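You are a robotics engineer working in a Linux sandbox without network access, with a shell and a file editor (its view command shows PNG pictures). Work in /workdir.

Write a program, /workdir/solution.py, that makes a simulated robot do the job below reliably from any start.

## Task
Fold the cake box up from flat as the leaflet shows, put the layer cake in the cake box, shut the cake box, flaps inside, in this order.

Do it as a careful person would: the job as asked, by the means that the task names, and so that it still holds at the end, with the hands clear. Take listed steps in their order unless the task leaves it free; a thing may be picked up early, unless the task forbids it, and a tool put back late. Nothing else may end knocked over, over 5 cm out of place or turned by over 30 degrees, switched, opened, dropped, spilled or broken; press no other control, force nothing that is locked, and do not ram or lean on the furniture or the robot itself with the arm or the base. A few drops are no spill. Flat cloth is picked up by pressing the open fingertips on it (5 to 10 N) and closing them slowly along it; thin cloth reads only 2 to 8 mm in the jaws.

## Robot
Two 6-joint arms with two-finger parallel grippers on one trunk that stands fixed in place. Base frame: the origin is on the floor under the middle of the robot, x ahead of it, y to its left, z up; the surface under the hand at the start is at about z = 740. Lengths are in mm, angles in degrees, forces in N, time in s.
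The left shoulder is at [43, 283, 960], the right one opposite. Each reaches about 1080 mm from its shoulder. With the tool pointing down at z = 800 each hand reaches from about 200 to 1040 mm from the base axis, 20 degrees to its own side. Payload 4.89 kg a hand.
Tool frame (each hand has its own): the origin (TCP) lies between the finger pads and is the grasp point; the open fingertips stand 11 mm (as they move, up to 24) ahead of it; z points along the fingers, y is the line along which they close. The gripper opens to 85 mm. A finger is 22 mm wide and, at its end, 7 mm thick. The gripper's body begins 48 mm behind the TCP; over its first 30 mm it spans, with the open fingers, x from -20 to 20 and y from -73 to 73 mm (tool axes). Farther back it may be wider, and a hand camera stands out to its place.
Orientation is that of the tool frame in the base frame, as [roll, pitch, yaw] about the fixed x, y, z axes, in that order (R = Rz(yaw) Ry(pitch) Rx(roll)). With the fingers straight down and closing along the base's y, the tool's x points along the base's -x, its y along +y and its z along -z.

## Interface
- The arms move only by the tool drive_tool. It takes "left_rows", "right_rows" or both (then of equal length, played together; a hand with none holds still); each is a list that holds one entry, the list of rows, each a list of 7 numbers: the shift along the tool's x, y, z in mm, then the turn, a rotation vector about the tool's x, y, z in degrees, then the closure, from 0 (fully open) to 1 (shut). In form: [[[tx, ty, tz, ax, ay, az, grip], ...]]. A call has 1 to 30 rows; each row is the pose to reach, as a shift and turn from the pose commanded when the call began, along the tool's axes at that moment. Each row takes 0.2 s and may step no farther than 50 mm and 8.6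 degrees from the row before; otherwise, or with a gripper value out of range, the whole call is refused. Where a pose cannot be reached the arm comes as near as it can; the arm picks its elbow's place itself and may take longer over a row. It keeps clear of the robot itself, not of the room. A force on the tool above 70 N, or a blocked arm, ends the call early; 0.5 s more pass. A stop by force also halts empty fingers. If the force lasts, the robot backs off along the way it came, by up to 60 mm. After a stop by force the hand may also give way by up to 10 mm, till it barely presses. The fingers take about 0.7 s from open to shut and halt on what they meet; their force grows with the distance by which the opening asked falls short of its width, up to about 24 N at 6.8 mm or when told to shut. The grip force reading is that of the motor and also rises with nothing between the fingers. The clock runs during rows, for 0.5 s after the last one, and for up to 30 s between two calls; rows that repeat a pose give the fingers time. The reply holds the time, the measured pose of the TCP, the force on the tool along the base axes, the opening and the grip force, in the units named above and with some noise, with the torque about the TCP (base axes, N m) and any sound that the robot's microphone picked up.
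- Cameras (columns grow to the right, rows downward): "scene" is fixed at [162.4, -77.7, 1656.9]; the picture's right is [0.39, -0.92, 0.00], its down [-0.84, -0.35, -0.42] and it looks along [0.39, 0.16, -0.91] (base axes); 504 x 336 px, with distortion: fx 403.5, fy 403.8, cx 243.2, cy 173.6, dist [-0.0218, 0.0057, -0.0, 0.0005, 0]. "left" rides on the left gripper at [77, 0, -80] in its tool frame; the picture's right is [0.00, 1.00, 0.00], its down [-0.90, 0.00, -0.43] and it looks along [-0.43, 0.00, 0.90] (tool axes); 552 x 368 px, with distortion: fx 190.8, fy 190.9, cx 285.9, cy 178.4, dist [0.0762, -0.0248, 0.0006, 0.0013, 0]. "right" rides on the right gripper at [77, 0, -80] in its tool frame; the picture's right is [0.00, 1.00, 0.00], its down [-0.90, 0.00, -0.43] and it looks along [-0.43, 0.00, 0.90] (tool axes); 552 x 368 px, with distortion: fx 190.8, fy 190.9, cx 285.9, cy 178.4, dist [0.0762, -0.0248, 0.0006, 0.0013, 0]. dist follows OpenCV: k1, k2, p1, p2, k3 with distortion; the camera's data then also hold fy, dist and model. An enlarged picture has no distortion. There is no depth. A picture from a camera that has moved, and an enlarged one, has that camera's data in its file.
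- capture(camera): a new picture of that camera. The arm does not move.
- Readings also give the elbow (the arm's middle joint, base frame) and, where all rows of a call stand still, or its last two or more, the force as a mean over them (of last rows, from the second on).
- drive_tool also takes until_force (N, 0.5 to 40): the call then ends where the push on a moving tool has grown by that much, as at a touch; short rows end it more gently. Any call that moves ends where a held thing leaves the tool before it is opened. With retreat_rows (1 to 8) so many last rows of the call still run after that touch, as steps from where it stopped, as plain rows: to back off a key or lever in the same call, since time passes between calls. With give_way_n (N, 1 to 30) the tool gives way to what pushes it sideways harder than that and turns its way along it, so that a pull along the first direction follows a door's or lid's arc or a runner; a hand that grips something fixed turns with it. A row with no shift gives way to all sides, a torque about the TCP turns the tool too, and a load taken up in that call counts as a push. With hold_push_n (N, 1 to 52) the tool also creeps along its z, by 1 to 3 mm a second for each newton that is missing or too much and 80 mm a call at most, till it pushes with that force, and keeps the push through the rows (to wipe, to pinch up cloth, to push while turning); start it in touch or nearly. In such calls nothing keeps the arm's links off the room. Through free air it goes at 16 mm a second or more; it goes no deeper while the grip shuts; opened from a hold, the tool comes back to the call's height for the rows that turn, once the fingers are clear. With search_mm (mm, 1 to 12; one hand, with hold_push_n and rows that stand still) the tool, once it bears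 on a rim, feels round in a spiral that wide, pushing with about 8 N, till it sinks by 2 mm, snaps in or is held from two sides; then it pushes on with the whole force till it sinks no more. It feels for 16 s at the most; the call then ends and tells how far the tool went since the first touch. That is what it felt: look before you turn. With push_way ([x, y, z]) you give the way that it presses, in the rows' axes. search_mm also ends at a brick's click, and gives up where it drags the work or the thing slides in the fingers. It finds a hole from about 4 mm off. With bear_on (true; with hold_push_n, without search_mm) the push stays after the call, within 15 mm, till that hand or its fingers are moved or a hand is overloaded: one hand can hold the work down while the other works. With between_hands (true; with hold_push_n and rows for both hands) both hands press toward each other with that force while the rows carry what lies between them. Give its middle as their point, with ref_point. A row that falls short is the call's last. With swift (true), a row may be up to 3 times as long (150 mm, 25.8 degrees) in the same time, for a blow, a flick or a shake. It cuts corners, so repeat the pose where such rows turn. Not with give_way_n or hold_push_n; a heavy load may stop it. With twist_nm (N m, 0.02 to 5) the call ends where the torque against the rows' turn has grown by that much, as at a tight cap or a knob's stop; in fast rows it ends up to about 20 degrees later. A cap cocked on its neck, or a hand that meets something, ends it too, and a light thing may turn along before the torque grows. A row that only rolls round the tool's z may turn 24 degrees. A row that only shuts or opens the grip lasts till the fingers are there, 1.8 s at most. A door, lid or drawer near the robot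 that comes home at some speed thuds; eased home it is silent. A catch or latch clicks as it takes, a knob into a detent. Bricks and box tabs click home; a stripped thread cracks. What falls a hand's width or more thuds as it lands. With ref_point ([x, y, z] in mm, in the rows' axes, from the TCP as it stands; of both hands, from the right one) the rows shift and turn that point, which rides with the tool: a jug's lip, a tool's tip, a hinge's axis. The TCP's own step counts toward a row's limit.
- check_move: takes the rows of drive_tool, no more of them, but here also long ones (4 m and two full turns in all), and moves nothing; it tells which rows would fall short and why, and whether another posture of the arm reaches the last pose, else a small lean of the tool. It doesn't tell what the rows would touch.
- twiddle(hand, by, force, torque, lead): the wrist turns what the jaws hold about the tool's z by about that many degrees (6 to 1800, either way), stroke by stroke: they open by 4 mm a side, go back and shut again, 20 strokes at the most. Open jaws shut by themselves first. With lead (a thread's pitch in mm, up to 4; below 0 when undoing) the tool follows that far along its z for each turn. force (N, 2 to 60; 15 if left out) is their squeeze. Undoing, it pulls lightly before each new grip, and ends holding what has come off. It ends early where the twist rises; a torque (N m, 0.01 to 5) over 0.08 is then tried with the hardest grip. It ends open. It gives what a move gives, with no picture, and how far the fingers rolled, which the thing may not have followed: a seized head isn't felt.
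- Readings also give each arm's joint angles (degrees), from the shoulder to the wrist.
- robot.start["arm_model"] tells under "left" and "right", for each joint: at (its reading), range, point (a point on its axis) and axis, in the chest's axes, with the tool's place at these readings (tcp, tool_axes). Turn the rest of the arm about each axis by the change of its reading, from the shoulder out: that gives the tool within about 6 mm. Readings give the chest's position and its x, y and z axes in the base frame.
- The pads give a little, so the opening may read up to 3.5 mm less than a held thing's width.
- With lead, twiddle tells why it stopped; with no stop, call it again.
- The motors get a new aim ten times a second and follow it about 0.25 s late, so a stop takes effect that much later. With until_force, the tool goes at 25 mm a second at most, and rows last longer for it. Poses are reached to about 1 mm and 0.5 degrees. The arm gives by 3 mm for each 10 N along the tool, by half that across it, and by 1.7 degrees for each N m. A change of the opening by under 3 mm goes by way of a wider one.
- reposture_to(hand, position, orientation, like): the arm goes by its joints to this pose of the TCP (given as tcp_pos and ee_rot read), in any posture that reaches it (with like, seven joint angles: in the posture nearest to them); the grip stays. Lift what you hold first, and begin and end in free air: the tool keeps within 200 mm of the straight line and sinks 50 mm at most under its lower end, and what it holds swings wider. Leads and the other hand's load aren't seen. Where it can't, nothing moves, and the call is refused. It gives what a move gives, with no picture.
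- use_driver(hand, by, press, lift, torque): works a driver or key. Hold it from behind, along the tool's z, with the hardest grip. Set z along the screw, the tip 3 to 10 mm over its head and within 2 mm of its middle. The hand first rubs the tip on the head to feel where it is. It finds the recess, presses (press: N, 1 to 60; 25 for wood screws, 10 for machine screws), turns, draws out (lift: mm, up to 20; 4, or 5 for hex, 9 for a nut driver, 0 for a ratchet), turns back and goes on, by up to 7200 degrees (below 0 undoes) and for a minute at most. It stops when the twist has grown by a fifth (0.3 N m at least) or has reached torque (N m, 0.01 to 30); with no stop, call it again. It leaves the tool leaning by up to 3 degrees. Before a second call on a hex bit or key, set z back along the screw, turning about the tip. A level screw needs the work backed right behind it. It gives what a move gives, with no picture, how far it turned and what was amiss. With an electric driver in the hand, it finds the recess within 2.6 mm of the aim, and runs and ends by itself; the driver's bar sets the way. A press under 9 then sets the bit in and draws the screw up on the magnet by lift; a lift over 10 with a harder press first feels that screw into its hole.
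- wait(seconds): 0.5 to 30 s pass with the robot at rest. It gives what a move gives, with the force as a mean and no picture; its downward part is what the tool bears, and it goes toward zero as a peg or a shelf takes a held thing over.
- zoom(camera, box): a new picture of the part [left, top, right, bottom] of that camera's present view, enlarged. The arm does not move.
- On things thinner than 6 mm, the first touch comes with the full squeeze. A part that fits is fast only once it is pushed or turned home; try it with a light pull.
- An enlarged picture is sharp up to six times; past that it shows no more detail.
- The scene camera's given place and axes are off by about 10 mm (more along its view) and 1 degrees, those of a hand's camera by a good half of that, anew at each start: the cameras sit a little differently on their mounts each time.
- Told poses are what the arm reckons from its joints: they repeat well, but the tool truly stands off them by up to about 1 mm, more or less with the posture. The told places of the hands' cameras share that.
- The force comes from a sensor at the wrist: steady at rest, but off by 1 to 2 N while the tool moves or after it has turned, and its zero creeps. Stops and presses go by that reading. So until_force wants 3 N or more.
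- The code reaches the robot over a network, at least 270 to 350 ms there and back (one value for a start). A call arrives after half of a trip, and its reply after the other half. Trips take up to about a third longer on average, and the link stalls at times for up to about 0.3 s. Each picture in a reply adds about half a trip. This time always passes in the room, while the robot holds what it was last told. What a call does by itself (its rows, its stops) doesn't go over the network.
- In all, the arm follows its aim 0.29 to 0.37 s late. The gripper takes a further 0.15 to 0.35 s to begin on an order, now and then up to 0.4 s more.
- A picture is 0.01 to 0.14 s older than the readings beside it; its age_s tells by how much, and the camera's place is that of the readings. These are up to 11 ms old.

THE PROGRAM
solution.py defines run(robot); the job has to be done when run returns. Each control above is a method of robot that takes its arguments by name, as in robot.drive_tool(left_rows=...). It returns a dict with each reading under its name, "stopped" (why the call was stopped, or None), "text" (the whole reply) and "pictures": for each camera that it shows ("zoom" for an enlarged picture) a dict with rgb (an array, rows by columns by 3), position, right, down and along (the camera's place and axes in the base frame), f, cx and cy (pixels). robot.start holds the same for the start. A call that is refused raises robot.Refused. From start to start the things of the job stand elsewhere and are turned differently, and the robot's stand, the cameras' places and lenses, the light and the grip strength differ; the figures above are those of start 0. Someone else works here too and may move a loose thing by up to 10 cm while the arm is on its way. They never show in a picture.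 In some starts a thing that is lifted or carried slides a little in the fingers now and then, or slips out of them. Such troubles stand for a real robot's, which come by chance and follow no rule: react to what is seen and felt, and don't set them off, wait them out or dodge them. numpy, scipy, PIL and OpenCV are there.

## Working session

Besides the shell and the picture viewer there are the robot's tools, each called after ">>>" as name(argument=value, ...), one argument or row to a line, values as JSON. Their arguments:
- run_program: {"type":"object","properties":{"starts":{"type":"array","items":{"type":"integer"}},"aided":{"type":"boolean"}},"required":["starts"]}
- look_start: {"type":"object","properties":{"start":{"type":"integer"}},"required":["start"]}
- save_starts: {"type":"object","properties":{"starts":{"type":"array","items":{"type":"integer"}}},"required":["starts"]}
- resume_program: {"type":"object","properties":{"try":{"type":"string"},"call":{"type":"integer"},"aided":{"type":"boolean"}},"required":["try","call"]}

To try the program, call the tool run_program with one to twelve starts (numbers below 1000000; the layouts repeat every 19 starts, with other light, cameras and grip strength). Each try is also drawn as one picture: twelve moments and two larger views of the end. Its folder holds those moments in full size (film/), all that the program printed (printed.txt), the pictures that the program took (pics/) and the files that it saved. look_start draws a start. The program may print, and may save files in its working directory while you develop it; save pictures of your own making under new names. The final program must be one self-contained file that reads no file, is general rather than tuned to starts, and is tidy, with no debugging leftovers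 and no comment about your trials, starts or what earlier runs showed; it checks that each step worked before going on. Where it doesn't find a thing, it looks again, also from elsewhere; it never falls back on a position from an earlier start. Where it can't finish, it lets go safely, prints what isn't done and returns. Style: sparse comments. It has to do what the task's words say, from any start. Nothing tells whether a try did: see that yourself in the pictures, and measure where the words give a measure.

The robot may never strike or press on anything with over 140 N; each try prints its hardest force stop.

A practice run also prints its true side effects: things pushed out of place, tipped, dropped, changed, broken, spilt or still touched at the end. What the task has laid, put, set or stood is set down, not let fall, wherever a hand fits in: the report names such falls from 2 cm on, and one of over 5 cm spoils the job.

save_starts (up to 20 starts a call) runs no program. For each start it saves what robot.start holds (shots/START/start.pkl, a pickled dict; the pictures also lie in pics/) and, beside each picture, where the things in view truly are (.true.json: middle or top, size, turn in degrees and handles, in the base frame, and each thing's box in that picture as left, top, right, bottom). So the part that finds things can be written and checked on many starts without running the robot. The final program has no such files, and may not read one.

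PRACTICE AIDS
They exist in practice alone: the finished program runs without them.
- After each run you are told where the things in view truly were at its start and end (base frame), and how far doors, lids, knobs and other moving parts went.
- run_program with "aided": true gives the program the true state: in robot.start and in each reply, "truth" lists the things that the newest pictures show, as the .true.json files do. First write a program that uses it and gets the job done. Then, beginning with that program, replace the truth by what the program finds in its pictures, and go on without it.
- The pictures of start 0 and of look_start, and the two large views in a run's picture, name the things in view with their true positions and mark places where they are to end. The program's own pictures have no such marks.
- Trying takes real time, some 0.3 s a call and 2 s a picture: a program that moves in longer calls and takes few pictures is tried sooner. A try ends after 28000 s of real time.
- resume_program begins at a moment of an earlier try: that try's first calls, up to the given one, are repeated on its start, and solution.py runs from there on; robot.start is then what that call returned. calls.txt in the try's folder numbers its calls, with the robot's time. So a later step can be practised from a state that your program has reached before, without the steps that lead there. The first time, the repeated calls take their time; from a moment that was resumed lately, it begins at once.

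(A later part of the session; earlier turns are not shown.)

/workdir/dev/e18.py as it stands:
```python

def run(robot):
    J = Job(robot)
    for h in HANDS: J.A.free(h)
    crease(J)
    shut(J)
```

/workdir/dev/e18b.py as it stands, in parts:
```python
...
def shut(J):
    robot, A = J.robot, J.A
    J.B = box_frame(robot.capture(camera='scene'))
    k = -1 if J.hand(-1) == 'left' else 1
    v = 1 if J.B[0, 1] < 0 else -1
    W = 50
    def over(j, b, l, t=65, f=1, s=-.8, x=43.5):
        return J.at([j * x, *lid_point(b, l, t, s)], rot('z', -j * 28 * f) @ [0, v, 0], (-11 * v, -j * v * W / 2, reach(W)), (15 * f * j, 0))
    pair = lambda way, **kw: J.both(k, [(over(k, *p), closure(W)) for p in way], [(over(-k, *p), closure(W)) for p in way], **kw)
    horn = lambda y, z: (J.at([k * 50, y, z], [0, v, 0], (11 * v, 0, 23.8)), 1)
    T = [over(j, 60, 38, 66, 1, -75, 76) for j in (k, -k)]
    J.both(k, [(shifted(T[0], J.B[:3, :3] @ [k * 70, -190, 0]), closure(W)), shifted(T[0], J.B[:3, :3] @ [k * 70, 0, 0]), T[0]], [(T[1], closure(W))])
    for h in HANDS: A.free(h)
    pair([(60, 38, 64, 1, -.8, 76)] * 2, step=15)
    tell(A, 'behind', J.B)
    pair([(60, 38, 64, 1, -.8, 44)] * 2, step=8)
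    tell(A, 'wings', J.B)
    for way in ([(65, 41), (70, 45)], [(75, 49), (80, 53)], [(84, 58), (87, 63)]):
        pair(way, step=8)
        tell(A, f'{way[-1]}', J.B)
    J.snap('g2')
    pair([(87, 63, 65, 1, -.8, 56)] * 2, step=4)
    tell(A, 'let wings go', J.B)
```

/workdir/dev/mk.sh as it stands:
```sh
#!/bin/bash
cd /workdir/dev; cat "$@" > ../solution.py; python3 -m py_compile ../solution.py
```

>>> resume_program(
  try="032_start18",
  call=92,
  aided=true,
)

```text
start 18: the program ran to its end; ended at 244 s after 23 calls; force stops 0; side effects: cake box lid is still touched; cake box right dust is still touched; picture: runs/038_start18/film.png
truly, at the start (base frame, mm): cake box middle [515.0, 159.0, 741.0], turned 94.0 degrees; layer cake middle [536.0, -103.0, 767.0], turned 105.0 degrees; cake box inside top [514.0, 159.0, 742.0], turned 94.0 degrees; cake board middle [536.0, -103.0, 746.0], turned 101.0 degrees; cake box left side middle [524.0, 47.0, 741.0], turned to -0.0 degrees (shut 90.0, open 0.0); cake box left front ear middle [598.0, 53.0, 741.0], turned to -0.0 degrees (shut 90.0, open 0.0); cake box right front ear middle [580.0, 276.0, 741.0], turned to -0.0 degrees (shut 90.0, open 0.0); cake box right side middle [506.0, 271.0, 741.0], turned to -0.0 degrees (shut 90.0, open 0.0); cake box left lid wing middle [383.0, 46.0, 741.0], turned to 0.0 degrees (shut 90.0, open 0.0); box leaflet middle [830.0, 229.0, 873.0], turned -84.0 degrees; cake box front wall middle [586.0, 164.0, 741.0], turned to -0.0 degrees (shut 90.0, open 0.0); cake box wall top middle [609.0, 166.0, 741.0], turned to -0.0 degrees (shut 90.0, open 0.0); cake box inner wall middle [632.0, 168.0, 741.0], turned to -0.0 degrees (shut 90.0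, open 0.0); cake box back wall middle [445.0, 153.0, 741.0], turned to 0.0 degrees (shut 90.0, open 0.0); cake box right lid wing middle [367.0, 250.0, 741.0], turned to 0.0 degrees (shut 90.0, open 0.0); cake box lid middle [378.0, 148.0, 741.0], turned to 0.0 degrees (shut 90.0, open 0.0)
truly, at the end (base frame, mm): cake box middle [576.0, 185.0, 741.0], turned 101.0 degrees; layer cake middle [556.0, 175.0, 757.0], turned 101.0 degrees; cake box inside top [575.0, 184.0, 742.0], turned 101.0 degrees; cake box right lid wing middle [523.0, 261.0, 812.0], turned to 99.0 degrees (shut 90.0, open 0.0); cake box left lid wing middle [555.0, 80.0, 814.0], turned to 45.1 degrees (shut 90.0, open 0.0); cake box lid middle [526.0, 175.0, 817.0], turned to 61.8 degrees (shut 90.0, open 0.0); cake box right side middle [558.0, 274.0, 762.0], turned to 89.4 degrees (shut 90.0, open 0.0); cake box lid flap middle [564.0, 182.0, 856.0], turned to 64.1 degrees (shut 90.0, open 0.0); cake box left side middle [593.0, 95.0, 762.0], turned to 89.4 degrees (shut 90.0, open 0.0); cake box back wall middle [516.0, 173.0, 758.0], turned to 56.5 degrees (shut 90.0, open 0.0); cake box wall top middle [622.0, 194.0, 783.0], turned to 92.4 degrees (shut 90.0, open 0.0); cake box inner wall middle [620.0, 193.0, 762.0], turned to 86.6 degrees (shut 90.0, open 0.0); cake box front wall middle [625.0, 194.0, 762.0], turned to 89.3 degrees (shut 90.0, open 0.0); cake board middle [536.0, -103.0, 746.0], turned 101.0 degrees; box leaflet middle [830.0, 229.0, 873.0], turned -84.0 degrees
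truly, parts that move: cake box left side turns from 90 (shut) to 0 (open) degrees: -0 at the start, -0 to 89.5 on the way, 89.4 at the end; cake box left front ear turns from 90 (shut) to 0 (open) degrees: -0 at the start, -0 to -0 on the way, -0 at the end; cake box right front ear turns from 90 (shut) to 0 (open) degrees: -0 at the start, -0 to -0 on the way, -0 at the end; cake box right side turns from 90 (shut) to 0 (open) degrees: -0 at the start, -0 to 89.5 on the way, 89.4 at the end; cake box left lid wing turns from 90 (shut) to 0 (open) degrees: 0 at the start, 0 to 50.5 on the way, 45.1 at the end; cake box front wall turns from 90 (shut) to 0 (open) degrees: -0 at the start, -0 to 89.5 on the way, 89.3 at the end; cake box wall top turns from 90 (shut) to 0 (open) degrees: -0 at the start, -0 to 92.5 on the way, 92.4 at the end; cake box inner wall turns from 90 (shut) to 0 (open) degrees: -0 at the start, -0 to 86.6 on the way, 86.6 at the end
hold t=204 l p[55.3 -67.3 60.8] f[0.3 -1.3 19.6] box 518,159,741 y95 t0 LW=45 RW=43 FL=64
   catch z 0.1 d 132.6 at [134.6 0.1] push 6.2 fz 2.9
up 50 t=212 r p[-29.9 147.0 126.7] f[-0.0 2.1 0.7] box 519,159,741 y95 t0 BW=40 LID=13 LW=45 RW=43 FL=65
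up 90 t=213 r p[-30.3 62.0 151.6] f[0.7 1.1 2.3] box 519,159,741 y95 t0 BW=61 LID=41 LW=45 RW=43 FL=65
over t=216 r p[-30.4 -3.6 120.4] f[0.0 0.5 1.1] box 519,159,741 y95 t0 BW=74 LID=70 LW=45 RW=43 FL=65
over t=218 r p[-29.5 -13.1 107.3] f[-0.0 0.6 2.2] box 519,159,741 y95 t0 BW=75 LID=78 LW=37 RW=37 FL=65
  > k1 box 519,159,741 y95 t0 BW=36 LID=38 LW=37 RW=37 FL=65
behind t=229 l p[107.9 60.7 113.9] f[-0.7 0.3 1.1] w50.4 | r p[-107.8 61.0 112.6] f[-0.1 0.6 -0.2] w50.0 box 519,159,741 y95 t0 BW=51 LID=52 LW=37 RW=37 FL=64
wings t=232 l p[81.2 61.1 113.4] f[21.7 0.0 1.1] w53.6 | r p[-81.7 60.7 113.9] f[-22.0 0.1 2.7] w57.2 box 505,173,743 y93 t1 BW=60 LID=49 LW=46 RW=133 FL=64
(70, 45) t=234 l p[81.3 35.2 112.3] f[24.0 -0.5 1.3] w53.6 | r p[-82.1 35.1 112.5] f[-24.0 1.2 3.2] w54.8 box 530,176,742 y93 t1 BW=63 LID=47 LW=45 RW=137 FL=64
(80, 53) t=235 l p[81.1 11.6 103.6] f[22.3 0.2 1.0] w53.6 | r p[-81.4 11.2 104.3] f[-22.2 1.7 4.5] w55.6 box 560,178,741 y93 t0 BW=49 LID=64 LW=46 RW=136 FL=64
   stop: stopped in row 2 (left hand): the held thing left the tool; the comman
(87, 63) t=239 l p[75.6 -5.6 89.7] f[-0.0 0.8 4.0] w50.8 | r p[-76.2 -5.6 88.8] f[-0.3 0.0 -0.7] w50.4 box 572,181,741 y99 t0 BW=48 LID=76 LW=50 RW=125 FL=64
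  > g2 box 572,181,741 y99 t0 BW=47 LID=76 LW=50 RW=125 FL=64
   stop: stopped in row 4 (left hand): the held thing left the tool; the comman
let wings go t=244 l p[87.5 -6.0 89.6] f[-1.1 0.3 0.7] w49.6 | r p[-87.4 -6.0 88.5] f[0.3 -0.1 -0.1] w50.4 box 576,185,741 y101 t0 BW=56 LID=64 LW=45 RW=104 FL=64
```

```bash
cd /workdir; grep -n "zoom\|capture" runs/038_start18/calls.txt | tail -n 6 | tr '\n' ';'; python3 - <<'E'
s=open('dev/e18b.py').read()
s=s.replace("over(j, 60, 38, 66, 1, -75, 76)","over(j, 56, 44, 66, .6, -75, 69)").replace("pair([(60, 38, 64, 1, -.8, 76)] * 2, step=15)","pair([(56, 44, 64, .6, -.8, 69)] * 2, step=15)")
s=s.replace("pair([(60, 38, 64, 1, -.8, 44)] * 2, step=8)","pair([(56, 44, 64, .8, -.8, 60), (56, 44, 64, .95, -.8, 52)] + [(56, 44, 64, 1, -.8, 44)] * 2, step=8)")
s=s.replace("([(65, 41), (70, 45)], [(75, 49), (80, 53)], [(84, 58), (87, 63)])","([(62, 47), (68, 50)], [(74, 53), (79, 57)], [(83, 61), (86, 65)])").replace("(87, 63, 65","(86, 65, 65")
open('dev/e18b.py','w').write(s)
E
sed -i '/crease(J)/d' dev/e18.py; sh dev/mk.sh lib.py man.py e18b.py e18.py
```

```text
56:56 120.5 s zoom;85:85 178.9 s capture;92:92 195.0 s capture;104:104 222.4 s zoom;105:105 223.0 s capture;113:113 239.6 s zoom;
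```

>>> resume_program(
  try="038_start18",
  call=103,
  aided=true,
)

```text
start 18: the program ran to its end; ended at 239 s after 10 calls; force stops 0; side effects: cake box lid is still touched; picture: runs/039_start18/film.png
truly, at the start (base frame, mm): cake box middle [515.0, 159.0, 741.0], turned 94.0 degrees; layer cake middle [536.0, -103.0, 767.0], turned 105.0 degrees; cake box inside top [514.0, 159.0, 742.0], turned 94.0 degrees; cake board middle [536.0, -103.0, 746.0], turned 101.0 degrees; cake box left side middle [524.0, 47.0, 741.0], turned to -0.0 degrees (shut 90.0, open 0.0); cake box left front ear middle [598.0, 53.0, 741.0], turned to -0.0 degrees (shut 90.0, open 0.0); cake box right front ear middle [580.0, 276.0, 741.0], turned to -0.0 degrees (shut 90.0, open 0.0); cake box right side middle [506.0, 271.0, 741.0], turned to -0.0 degrees (shut 90.0, open 0.0); cake box left lid wing middle [383.0, 46.0, 741.0], turned to 0.0 degrees (shut 90.0, open 0.0); box leaflet middle [830.0, 229.0, 873.0], turned -84.0 degrees; cake box front wall middle [586.0, 164.0, 741.0], turned to -0.0 degrees (shut 90.0, open 0.0); cake box wall top middle [609.0, 166.0, 741.0], turned to -0.0 degrees (shut 90.0, open 0.0); cake box inner wall middle [632.0, 168.0, 741.0], turned to -0.0 degrees (shut 90.0, open 0.0); cake box back wall middle [445.0, 153.0, 741.0], turned to 0.0 degrees (shut 90.0, open 0.0); cake box right lid wing middle [367.0, 250.0, 741.0], turned to 0.0 degrees (shut 90.0, open 0.0); cake box lid middle [378.0, 148.0, 741.0], turned to 0.0 degrees (shut 90.0, open 0.0)
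truly, at the end (base frame, mm): cake box middle [540.0, 161.0, 741.0], turned 95.0 degrees; layer cake middle [538.0, 160.0, 757.0], turned 96.0 degrees; cake box inside top [539.0, 161.0, 742.0], turned 95.0 degrees; cake box left lid wing middle [535.0, 72.0, 799.0], turned to 86.8 degrees (shut 90.0, open 0.0); cake box right lid wing middle [520.0, 248.0, 799.0], turned to 86.8 degrees (shut 90.0, open 0.0); cake box left side middle [548.0, 70.0, 762.0], turned to 89.4 degrees (shut 90.0, open 0.0); cake box right side middle [532.0, 252.0, 762.0], turned to 89.4 degrees (shut 90.0, open 0.0); cake box lid middle [516.0, 159.0, 809.0], turned to 67.5 degrees (shut 90.0, open 0.0); cake box lid flap middle [568.0, 164.0, 830.0], turned to 64.3 degrees (shut 90.0, open 0.0); cake box wall top middle [587.0, 165.0, 783.0], turned to 92.4 degrees (shut 90.0, open 0.0); cake box back wall middle [485.0, 157.0, 761.0], turned to 75.1 degrees (shut 90.0, open 0.0); cake box inner wall middle [584.0, 165.0, 762.0], turned to 86.6 degrees (shut 90.0, open 0.0); cake box front wall middle [589.0, 166.0, 762.0], turned to 89.3 degrees (shut 90.0, open 0.0); cake board middle [536.0, -103.0, 746.0], turned 101.0 degrees; box leaflet middle [830.0, 229.0, 873.0], turned -84.0 degrees
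truly, parts that move: cake box left side turns from 90 (shut) to 0 (open) degrees: -0 at the start, -0 to 89.5 on the way, 89.4 at the end; cake box left front ear turns from 90 (shut) to 0 (open) degrees: -0 at the start, -0 to -0 on the way, -0 at the end; cake box right front ear turns from 90 (shut) to 0 (open) degrees: -0 at the start, -0 to -0 on the way, -0 at the end; cake box right side turns from 90 (shut) to 0 (open) degrees: -0 at the start, -0 to 89.5 on the way, 89.4 at the end; cake box left lid wing turns from 90 (shut) to 0 (open) degrees: 0 at the start, 0 to 93.5 on the way, 86.8 at the end; cake box front wall turns from 90 (shut) to 0 (open) degrees: -0 at the start, -0 to 89.5 on the way, 89.3 at the end; cake box wall top turns from 90 (shut) to 0 (open) degrees: -0 at the start, -0 to 92.5 on the way, 92.4 at the end; cake box inner wall turns from 90 (shut) to 0 (open) degrees: -0 at the start, -0 to 86.6 on the way, 86.6 at the end
behind t=228 l p[99.4 65.9 114.8] f[-0.3 -0.4 -0.5] w50.4 | r p[-99.0 66.6 115.2] f[-0.7 0.1 0.7] w50.0 box 519,159,741 y95 t0 BW=50 LID=53 LW=37 RW=37 FL=64
wings t=230 l p[76.1 60.3 112.1] f[1.5 -0.0 -1.6] w50.8 | r p[-75.3 61.3 111.6] f[-2.5 -0.8 1.1] w50.4 box 519,159,741 y95 t0 BW=50 LID=54 LW=93 RW=90 FL=64
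(68, 50) t=232 l p[75.3 33.5 110.9] f[0.7 0.5 -1.7] w50.4 | r p[-75.2 33.7 110.6] f[-2.6 0.8 -0.5] w50.4 box 532,160,741 y95 t0 BW=60 LID=51 LW=94 RW=92 FL=64
(79, 57) t=234 l p[75.3 9.5 101.1] f[0.2 0.5 -1.7] w50.4 | r p[-74.9 9.8 100.3] f[-2.3 -0.2 0.7] w50.4 box 539,161,741 y95 t0 BW=68 LID=57 LW=93 RW=93 FL=64
(86, 65) t=236 l p[75.3 -5.9 88.3] f[1.5 0.4 -0.5] w50.8 | r p[-75.0 -5.3 88.3] f[-2.3 0.0 0.5] w50.4 box 540,161,741 y95 t0 BW=76 LID=67 LW=93 RW=93 FL=64
  > g2 box 540,161,741 y95 t0 BW=75 LID=67 LW=93 RW=93 FL=64
let wings go t=239 l p[87.3 -5.7 88.2] f[-0.9 -0.5 -1.4] w50.4 | r p[-87.5 -5.6 88.1] f[0.4 0.1 -0.4] w50.0 box 540,161,741 y95 t0 BW=75 LID=68 LW=87 RW=87 FL=64
```

```bash
cd /workdir; ls; ls dev runs | head -120
```

```text
__pycache__
dev
geom.py
pics
runs
shots
show_truth.py
solution.py
start0
dev:
e1.py
e10.py
e11.py
e12.py
e13.py
e14.py
e15.py
e15a.py
e15b.py
e16.py
e16a.py
e16b.py
e17.py
e17a.py
e18.py
e18b.py
e2.py
e3.py
e4.py
e5.py
e6.py
e7.py
e8.py
e9.py
gview.py
lib.py
man.py
mk.sh
mont.py
rect.py

runs:
002_start12
003_start3
004_start3
005_start2
006_start3
007_start3
008_start3
009_start3
010_start3
011_start18
011_start7
012_start18
013_start18
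014_start12
014_start18
015_start18
016_start18
017_start18
018_start18
019_start18
020_start18
021_start18
022_start18
023_start18
024_start18
025_start18
026_start18
027_start18
028_start18
029_start18
030_start18
031_start18
032_start18
033_start18
034_start18
035_start18
036_start18
037_start18
038_start18
039_start18
```

```bash
cd /workdir; cat dev/lib.py; cat dev/man.py
```

```text
import re
import time
import cv2
import numpy as np
from scipy.spatial.transform import Rotation as Rot, Slerp

np.set_printoptions(precision=1, suppress=True, linewidth=160)
HANDS = ('left', 'right')


def pose(R, p):
    T = np.eye(4)
    T[:3, :3] = R
    T[:3, 3] = p
    return T


def rot(axis, deg):
    v = np.eye(3)['xyz'.index(axis)] if isinstance(axis, str) else np.asarray(axis, float) / np.linalg.norm(axis)
    return Rot.from_rotvec(v * np.radians(deg)).as_matrix()


def frame(z, x):
    z = np.asarray(z, float) / np.linalg.norm(z)
    x = np.asarray(x, float) - z * np.dot(x, z)
    x /= np.linalg.norm(x)
    return np.column_stack([x, np.cross(z, x), z])


def angle(Ra, Rb):
    return np.degrees(Rot.from_matrix(Ra.T @ Rb).magnitude())


def blend(A, B, t):
    v = Rot.from_matrix(A[:3, :3].T @ B[:3, :3]).as_rotvec()
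    return pose(A[:3, :3] @ Rot.from_rotvec(v * t).as_matrix(), A[:3, 3] + t * (B[:3, 3] - A[:3, 3]))


class Arms:
    def __init__(s, robot):
        s.robot = robot
        s.r = robot.start
        s.cmd = {h: s.meas(h) for h in HANDS}
        s.known = {h: 2 for h in HANDS}
        s.zero = {h: s.raw(h) for h in HANDS}
        s.grip = {h: float(np.clip(1 - s.r[h + '_grip_width'] / 85, 0, 1)) for h in HANDS}

    def meas(s, h):
        return pose(Rot.from_euler('xyz', s.r[h + '_ee_rot'], degrees=True).as_matrix(), s.r[h + '_tcp_pos'])

    def raw(s, h):
        return np.array(s.r[h + '_force'])

    def force(s, h):
        return s.raw(h) - s.zero[h]

    def free(s, h):
        """The hand stands in free air: zero its force and refine the estimate of its commanded pose."""
        s.zero[h] = s.raw(h)
        off = np.linalg.norm(s.meas(h)[:3, 3] - s.cmd[h][:3, 3])
        if off > 2:
            if s.known[h]:
                print('   short by', round(off, 1), h, [l for l in s.r['text'].split('\n') if 'short' in l or 'reach' in l])
            s.known[h] = 0
        s.cmd[h] = blend(s.cmd[h], s.meas(h), 1 / (1 + s.known[h]))
        s.known[h] = min(s.known[h] + 1, 6)

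    def rows(s, h, path):
        inv = np.linalg.inv(s.cmd[h])
        out = []
        for T, g in path:
            D = inv @ T
            out.append([*map(float, D[:3, 3]), *map(float, Rot.from_matrix(D[:3, :3]).as_rotvec(degrees=True)), float(g)])
        return [out]

    def resync(s, h):
        T = s.meas(h)
        f = T[:3, :3].T @ s.force(h)
        T[:3, 3] -= T[:3, :3] @ (f * [.15, .15, .3])
        s.cmd[h], s.known[h] = T, 0

    def play(s, paths, **kw):
        """Plays the rows; returns how many were done before a stop, or None if there was none."""
        n = len(next(iter(paths.values())))
        for i in range(0, n, 30):
            part = {h: p[i:i + 30] for h, p in paths.items()}
            s.r = s.robot.drive_tool(**{h + '_rows': s.rows(h, p) for h, p in part.items()}, **kw)
            why = s.r['stopped']
            for l in s.r['text'].split('\n'):
                if 'click' in l or 'sound' in l or 'thud' in l: print('   heard:', l, [k for k in s.r if not k.startswith(HANDS)])
            row = re.search(r'row (\d+)', why or '')
            done = int(row.group(1)) if row else 30
            for h, p in part.items():
                s.cmd[h], s.grip[h] = p[:done][-1]
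                if why or 'hold_push_n' in kw or 'out of reach' in s.r['text']:
                    s.resync(h)
            if why:
                print('   stop:', why[:70])
                if 'held thing' not in why and 'until_force' not in kw:
                    raise RuntimeError(why)
                return i + done
            if 'out of reach' in s.r['text']:
                raise RuntimeError([l for l in s.r['text'].split('\n') if 'out of reach' in l])

    def go(s, left=None, right=None, step=40, turn=8, **kw):
        """left/right: a pose, (pose, grip) or a list of these; lists of both hands run in step."""
        ways = {}
        for h, w in (('left', left), ('right', right)):
            if w is not None:
                g, ways[h] = s.grip[h], [(s.cmd[h], s.grip[h])]
                for k in (w if isinstance(w, list) else [w]):
                    T, g = k if isinstance(k, tuple) else (k, g)
                    ways[h].append((T, g))
        m = max(len(w) for w in ways.values())
        ways = {h: w + [w[-1]] * (m - len(w)) for h, w in ways.items()}
        paths = {h: [] for h in ways}
        for i in range(1, m):
            n = 1
            for w in ways.values():
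                A, B = w[i - 1][0], w[i][0]
                n = max(n, int(np.ceil(np.linalg.norm(A[:3, 3] - B[:3, 3]) / step - 1e-6)), int(np.ceil(angle(A[:3, :3], B[:3, :3]) / turn - 1e-6)))
            for h, w in ways.items():
                (A, ga), (B, gb) = w[i - 1], w[i]
                paths[h] += [(blend(A, B, k / n), ga + (gb - ga) * k / n) for k in range(1, n + 1)]
        done = s.play(paths, **kw)
        if done is not None and 'held thing' in s.r['stopped']:
            return s.go(**{h: p[done - 1:] for h, p in paths.items()}, step=step, turn=turn, **kw)
        return done is None


def shifted(T, d):
    T = T.copy()
    T[:3, 3] += d
    return T


def tip_pose(R, p, off):
    """The tool pose with turn R whose tool-frame point off lies at p."""
    return pose(R, np.asarray(p, float) - R @ np.asarray(off, float))


def truth(r):
    t = r.get('truth')
    if isinstance(t, dict):
        t = t.get('things', t)
    return {k['name'].replace('cake box ', ''): k for k in t}


def box_frame(r):
    b = truth(r)['cake box']
    return pose(rot('z', b['yaw']), [b['centre'][0], b['centre'][1], 740])


def project(p, X):
    d = np.atleast_2d(X) - p['position']
    z = d @ p['along']
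    return np.column_stack([p['cx'] + p['f'] * (d @ p['right']) / z, p['cy'] + p['f'] * (d @ p['down']) / z])


def snap(A, name, X, half=190):
    p = A.robot.start['pictures']['scene'] if 'scene' in A.robot.start.get('pictures', {}) else A.robot.capture(camera='scene')['pictures']['scene']
    c = project(p, X)[0]
    w = half * p['f'] / np.linalg.norm(np.asarray(X) - p['position'])
    h = w * 2 / 3
    c = np.clip(c, [w, h], [504 - w, 336 - h])
    r = A.robot.zoom(camera='scene', box=[int(c[0] - w), int(c[1] - h), int(c[0] + w), int(c[1] + h)])
    cv2.imwrite(name + '.png', r['pictures']['zoom']['rgb'][:, :, ::-1])
    if 'truth' in r:
        state(r, name)
    return r


SHORT = {'left side': 'LS', 'right side': 'RS', 'left front ear': 'LE', 'right front ear': 'RE', 'front wall': 'FW', 'wall top': 'WT', 'inner wall': 'IW',
         'back wall': 'BW', 'lid': 'LID', 'left lid wing': 'LW', 'right lid wing': 'RW', 'lid flap': 'FL'}


WATCH = ['BW', 'LID', 'LW', 'RW', 'FL']


def st(r):
    T = truth(r)
    b = T.get('cake box')
    return (f"box {b['centre'][0]:.0f},{b['centre'][1]:.0f},{b['centre'][2]:.0f} y{b['yaw']:.0f} t{b['tilt']} " if b else '') + ' '.join(f"{v}={T[k]['now']:.0f}" for k, v in SHORT.items() if k in T and v in WATCH and abs(T[k]['now']) >= .5)


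def state(r, name=''):
    print('  >', name, st(r))


def v3(v):
    return '[' + ' '.join(f'{x:.1f}' for x in v) + ']'


def tell(A, name, B=None, hands=HANDS):
    B = np.eye(4) if B is None else B
    print(name, f"t={A.r['time_s']:.0f}", ' | '.join(f"{h[0]} p{v3((np.linalg.inv(B) @ A.meas(h))[:3, 3])} f{v3(B[:3, :3].T @ A.force(h))}" + (f" w{A.r[h + '_grip_width']}" if A.r[h + '_grip_width'] > .05 else '') for h in hands), st(A.r) if 'truth' in A.r else '')
    extra = [l for l in A.r['text'].split('\n') if not l.startswith(('left_', 'right_', 'left joints', 'right joints', 'chest', 'time', 'stopped'))]
    if extra:
        print('   !!', extra)

def sind(a):
    return np.sin(np.radians(a))


def cosd(a):
    return np.cos(np.radians(a))


def reach(w):
    """How far the fingertips stand ahead of the TCP at opening w."""
    return 23.8 + 57.15 * (np.sqrt(1 - (w / 114.3 - .106) ** 2) - .994)


def closure(w):
    return float(np.clip(1 - w / 85, 0, 1))


class Job:
    def __init__(s, robot):
        s.robot, s.A = robot, Arms(robot)
        s.B = box_frame(robot.start)

    def locate(s):
        s.B = box_frame(s.A.r)

    def hand(s, k):
        return 'left' if k * s.B[1, 0] > 0 else 'right'

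    def at(s, p, x, off, lean=(0, 0)):
        """Tool pose whose tool point off is at box point p; tool x about along x; the wrist leans toward lean (degrees)."""
        z = [-np.tan(np.radians(lean[0])), -np.tan(np.radians(lean[1])), -1]
        return s.B @ tip_pose(frame(z, x), p, off)

    def go(s, k, way, **kw):
        return s.A.go(**{s.hand(k): way}, **kw)

    def both(s, k, way, other, **kw):
        return s.A.go(**{s.hand(k): way, s.hand(-k): other}, **kw)

    def tell(s, name, k):
        tell(s.A, name, s.B, [s.hand(k)])

    def raised(s, k, z):
        T = s.A.cmd[s.hand(k)]
        return shifted(T, [0, 0, max(0, 740 + z - T[2, 3])])

    def holder(s, k, x, y, w, z):
        return s.at([k * x, y, z], [k, 0, 0], (11, 0, reach(w)), (20 * k, 0)), closure(w)

    def swap(s, k, start, x, y, w, z=75):
        """Hand k goes to the start of its stroke while the other hand takes up holding the card down."""
        T, g = start
        over = shifted(T, [0, 0, 740 + z + 24 - T[2, 3]])
        s.both(k, [s.raised(k, z + 24), (over, g), shifted(T, [0, 0, 8])], [s.raised(-k, z + 24), s.holder(-k, x, y, w, z), s.holder(-k, x, y, w, 5)])
        for h in HANDS:
            s.A.free(h)
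        s.bear(-k)

    def catch(s, k, at, r):
        """Slide the fingertip along the table against the card's edge; returns where the edge is."""
        h = s.hand(k)
        out = at(1, 0)[:3, 3] - at(0, 0)[:3, 3]
        where = lambda: (s.A.meas(h)[:3, 3] - at(0, 0)[:3, 3]) @ np.column_stack([out, [0, 0, 1]])
        z = -.7
        for _ in range(5):
            s.go(k, [at(r + 5, z)] * 3)
            push = s.A.force(h)[2]
            if push > 1.2:
                break
            z -= 1
        z += (push - 1.5) * .3
        d = r - 2.2
        for _ in range(8):
            s.go(k, [at(d, z)] * 3, step=4)
            push = s.A.force(h) @ out
            if push > 6:
                break
            d -= 1.2 if push > 3.5 else 2.2
        print(f'   catch z {z:.1f} d {d:.1f} at {v3(where())} push {push:.1f} fz {s.A.force(h)[2]:.1f}')
        return where()[0], d, z

    def stroke(s, k, at, r, top, dwell=2, name='', back=60):
        """at(d, z): pose with the finger's leading edge d outside of the crease at height z."""
        _, d, z = s.catch(k, at, r)

        def arc(a):
            fade = np.interp(a, [45, 90], [1, 0])
            if a <= 90:
                out, up = (r + (d - r) * fade) * cosd(a) + .8 * sind(a) * (1 - fade), (r + (d - r) * fade) * sind(a) - 7 * (1 - fade)
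            else:
                out, up = (r - 7) * cosd(a) + .8 * sind(a), (r - 7) * sind(a) + .8 - .8 * cosd(a)
            return at(out, up + z + .4)
        s.go(k, [arc(a) for a in [3, 7, 13, 22, 33, 45, *np.linspace(45, top, int(np.ceil((top - 45) / 15)) + 1)[1:]]] + [arc(top)] * dwell)
        s.tell(name + ' top', k)
        if back is not None:
            s.go(k, [arc(a) for a in np.linspace(top, back, 5)[1:]])
            s.tell(name + ' rest', k)

    def bear(s, k):
        T = s.A.cmd[s.hand(k)]
        s.go(k, [T] * 4, hold_push_n=15, bear_on=True, push_way=[float(v) for v in -T[2, :3]])

    def side_at(s, k):
        return lambda d, z: s.at([k * (91 + d), 0, z], [k, 0, 0], (-11, 0, 23.8))

    def ear(s, k):
        """The shut fingertip rolls on the ear's outer face, corner after corner, so that it does not drag the side along."""
        def at(a):
            e = np.array([-sind(a), -cosd(a)])
            corner, rho = ((-11, 7), 46) if a < 34 else ((-7, 13), 39) if a < 90 else ((7, 13), 25)
            x, y = [94, -47.4] + rho * e - corner + .8 * np.array([cosd(a), -sind(a)])
            return s.at([k * x, y, np.interp(a, [0, 90], [7, 14])], [k, 0, 0], (0, 0, 23.8))
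        return at

    def fold_ear(s, k, top=145):
        at = s.ear(k)
        s.go(k, [at(a) for a in (-55, -40, -25, -10, 5, 20, 34, 48)], step=15)
        s.tell('ear 48', k)
        s.go(k, [at(a) for a in (62, 76, 90)] + [at(a) for a in np.linspace(90, top, 5)[1:]] + [at(top)] * 2, step=15)
        s.tell('ear top', k)
        s.go(k, [at(a) for a in np.linspace(top, 60, 5)[1:]])
        s.tell('ear rest', k)

    def front_at(s, k, x=15):
        v = 1 if s.B[0, 1] < 0 else -1
        return lambda y, z: s.at([k * x, y, z], [0, v, 0], (11 * v, 0, 23.8))

    def raise_front(s, k):
        at0 = s.front_at(k)
        at = lambda d, z: at0(-49.5 - d, z)
        edge, d, z = s.catch(k, at, 88)
        first = [at(47 + (d - 47) * cosd(a), (d - 47) * sind(a) + z + .4) for a in (3, 7, 13, 22, 33, 45)]
        s.go(k, first + first[-1:])
        s.tell('bite', k)
        s.go(k, [first[-2], first[-3], at(d + 4, 10), at(d + 6, 1)])
        s.tell('let down', k)
        def arc(a):
            R = np.interp(a, [0, 45, 90], [edge - 3, edge - 4, edge - 2])
            return at(R * cosd(a), max(R * sind(a) - np.interp(a, [40, 90], [9, 18]), 1))
        for part in ((6, 9, 14, 20), (27, 34, 42), (50, 58, 66), (78, 90)):
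            s.go(k, [arc(a) for a in part])
            s.tell(f'front {part[-1]}', k)
        return at

    def roll_at(s, k):
        def at(f, u, lean, slack=0, dz=0):
            d = lambda a: np.array([-cosd(a), sind(a)])
            foot, n = np.array([-49.5, .8]), d(180 - lean)
            ridge = foot + 42.2 * d(f) + 4.8 * d(f + np.interp(u, [85, 160, 180], [8, 25, 55]))
            c = ridge + 25 * d(f + u) + (.8 + 7 * max(0, sind(180 - f - u - lean))) * d(f + u - 90)
            w = max(((c - foot) @ d(f + 90) + .8) / (n @ d(f + 90)), (c - ridge) @ n + .8, (c - foot - 42.2 * d(f)) @ n + .8) + slack
            w = max(w, 0)
            return s.at([k * 20, c[0], c[1] + dz], [k, 0, 0], (0, -k * w / 2, reach(w)), (0, -lean)), closure(w)
        return at

    def roll(s, k):
        at = s.roll_at(k)
        T, g = at(28, 75, 20, 22)
        s.go(k, [s.raised(k, 120), (shifted(T, [0, 0, 30]), g), T])
        s.A.free(s.hand(k))
        s.go(k, [at(f, u, 20, sl) for f, u, sl in ((38, 82, 20), (48, 88, 17), (56, 96, 14), (62, 105, 10), (64, 108, 5), (66, 108, 0))], step=6)
        s.tell('roll 108', k)
        s.go(k, [at(f, u, 20) for f, u in ((72, 108), (78, 108), (84, 109), (89, 112))], step=5)
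        s.tell('roll 112', k)
        s.snap('r1')
        s.go(k, [at(90, u, l) for u, l in ((120, 18), (130, 15), (140, 11), (150, 7), (160, 3), (170, 0), (180, 0))], step=2)
        s.tell('roll 180', k)
        T, g = at(90, 180, 0)
        s.go(k, [(T, 1)] * 3)
        s.tell('shut', k)
        s.snap('r2')
        for dz in (2, 4, 6, 9, 12):
            s.go(k, [(shifted(T, [0, 0, -dz]), 1)] * 2)
            s.tell(f'down {dz}', k)
        s.go(k, [(shifted(T, [0, 0, -12]), closure(16))] * 4)
        s.tell('open', k)
        s.snap('r4')

    def snap(s, name):
        snap(s.A, name, s.B[:3, 3] + [0, 0, 20], 160)
```

```bash
cd /workdir; cat dev/e18b.py dev/e18.py; cat dev/mk.sh; tail -20 runs/039_start18/calls.txt; tail -40 runs/039_start18/printed.txt
```

```text
def lid_point(b, l, t, s):
    a = 180 - b - l
    return 49.6 + 42 * cosd(b) - t * cosd(a) - s * sind(a), .8 + 42 * sind(b) + t * sind(a) - s * cosd(a)


def crease(J):
    robot, A = J.robot, J.A
    k = -1 if J.hand(-1) == 'left' else 1
    j = -k
    v = 1 if J.B[0, 1] < 0 else -1
    lid = lambda y, z: J.at([j * 30, y, z], [0, v, 0], (-11 * v, 0, 23.8))
    hold = lambda y, z: (J.at([k * 55, y, z], [0, v, 0], (5 * v, 0, 23.8), (0, -27)), 1)
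    J.both(j, [(lid(100, 110), 1), lid(212, 70), lid(212, 8)], [J.raised(k, 200), hold(-50, 90), hold(-50, 49)])
    for h in HANDS: A.free(h)
    J.go(k, [A.cmd[J.hand(k)]] * 5, hold_push_n=22, bear_on=True, push_way=[float(q) for q in -A.cmd[J.hand(k)][2, :3]])
    J.tell('hold', k)
    J.go(j, [lid(192, 8)], step=10)
    edge, d, z = J.catch(j, lambda d, z: lid(49.6 + d, z), 134.8)
    off = min(0, edge + .5 - 134.8)
    def arc(a):
        R = np.interp(a, [10, 45], [d - off, 133.8])
        return lid(49.6 + off + R * cosd(a) + np.interp(a, [45, 90], [0, .8]), R * sind(a) + .4 + z - np.interp(a, [60, 90], [0, 7]))
    for part in ((1, 2.5, 5, 9, 14, 20, 27, 34, 42, 50), (58, 66, 78, 90)):
        J.go(j, [arc(a) for a in part])
        J.tell(f'up {part[-1]}', j)
    over = lambda l: lid(*(np.array(lid_point(92, l, 83, -.8)) + [off, 0]))
    for part in ((8, 18, 28, 38, 48), (54, 59, 59)):
        J.go(j, [over(l) for l in part], step=12)
        J.tell('over', j)
    J.go(j, [over(44), over(28), over(0), arc(70), lid(160, 110)])
    J.go(k, [hold(-52, 62), hold(-60, 100)])
    J.snap('k1')


def shut(J):
    robot, A = J.robot, J.A
    J.B = box_frame(robot.capture(camera='scene'))
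    k = -1 if J.hand(-1) == 'left' else 1
    v = 1 if J.B[0, 1] < 0 else -1
    W = 50
    def over(j, b, l, t=65, f=1, s=-.8, x=43.5):
        return J.at([j * x, *lid_point(b, l, t, s)], rot('z', -j * 28 * f) @ [0, v, 0], (-11 * v, -j * v * W / 2, reach(W)), (15 * f * j, 0))
    pair = lambda way, **kw: J.both(k, [(over(k, *p), closure(W)) for p in way], [(over(-k, *p), closure(W)) for p in way], **kw)
    horn = lambda y, z: (J.at([k * 50, y, z], [0, v, 0], (11 * v, 0, 23.8)), 1)
    T = [over(j, 56, 44, 66, .6, -75, 69) for j in (k, -k)]
    J.both(k, [(shifted(T[0], J.B[:3, :3] @ [k * 70, -190, 0]), closure(W)), shifted(T[0], J.B[:3, :3] @ [k * 70, 0, 0]), T[0]], [(T[1], closure(W))])
    for h in HANDS: A.free(h)
    pair([(56, 44, 64, .6, -.8, 69)] * 2, step=15)
    tell(A, 'behind', J.B)
    pair([(56, 44, 64, .8, -.8, 60), (56, 44, 64, .95, -.8, 52)] + [(56, 44, 64, 1, -.8, 44)] * 2, step=8)
    tell(A, 'wings', J.B)
    for way in ([(62, 47), (68, 50)], [(74, 53), (79, 57)], [(83, 61), (86, 65)]):
        pair(way, step=8)
        tell(A, f'{way[-1]}', J.B)
    J.snap('g2')
    pair([(86, 65, 65, 1, -.8, 56)] * 2, step=4)
    tell(A, 'let wings go', J.B)

def run(robot):
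    J = Job(robot)
    for h in HANDS: J.A.free(h)
    shut(J)
#!/bin/bash
cd /workdir/dev; cat "$@" > ../solution.py; python3 -m py_compile ../solution.py
94 203.7 s drive_tool
95 205.1 s drive_tool
96 206.7 s drive_tool
97 208.5 s drive_tool
98 211.5 s drive_tool
99 213.3 s drive_tool
100 216.4 s drive_tool
101 218.1 s drive_tool
102 220.7 s drive_tool
103 222.1 s drive_tool
104 222.4 s capture
105 226.1 s drive_tool
106 228.3 s drive_tool
107 230.3 s drive_tool
108 232.2 s drive_tool
109 234.0 s drive_tool
110 235.8 s drive_tool
111 236.3 s capture
112 236.8 s zoom
113 238.9 s drive_tool
behind t=228 l p[99.4 65.9 114.8] f[-0.3 -0.4 -0.5] w50.4 | r p[-99.0 66.6 115.2] f[-0.7 0.1 0.7] w50.0 box 519,159,741 y95 t0 BW=50 LID=53 LW=37 RW=37 FL=64
wings t=230 l p[76.1 60.3 112.1] f[1.5 -0.0 -1.6] w50.8 | r p[-75.3 61.3 111.6] f[-2.5 -0.8 1.1] w50.4 box 519,159,741 y95 t0 BW=50 LID=54 LW=93 RW=90 FL=64
(68, 50) t=232 l p[75.3 33.5 110.9] f[0.7 0.5 -1.7] w50.4 | r p[-75.2 33.7 110.6] f[-2.6 0.8 -0.5] w50.4 box 532,160,741 y95 t0 BW=60 LID=51 LW=94 RW=92 FL=64
(79, 57) t=234 l p[75.3 9.5 101.1] f[0.2 0.5 -1.7] w50.4 | r p[-74.9 9.8 100.3] f[-2.3 -0.2 0.7] w50.4 box 539,161,741 y95 t0 BW=68 LID=57 LW=93 RW=93 FL=64
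(86, 65) t=236 l p[75.3 -5.9 88.3] f[1.5 0.4 -0.5] w50.8 | r p[-75.0 -5.3 88.3] f[-2.3 0.0 0.5] w50.4 box 540,161,741 y95 t0 BW=76 LID=67 LW=93 RW=93 FL=64
  > g2 box 540,161,741 y95 t0 BW=75 LID=67 LW=93 RW=93 FL=64
let wings go t=239 l p[87.3 -5.7 88.2] f[-0.9 -0.5 -1.4] w50.4 | r p[-87.5 -5.6 88.1] f[0.4 0.1 -0.4] w50.0 box 540,161,741 y95 t0 BW=75 LID=68 LW=87 RW=87 FL=64
```

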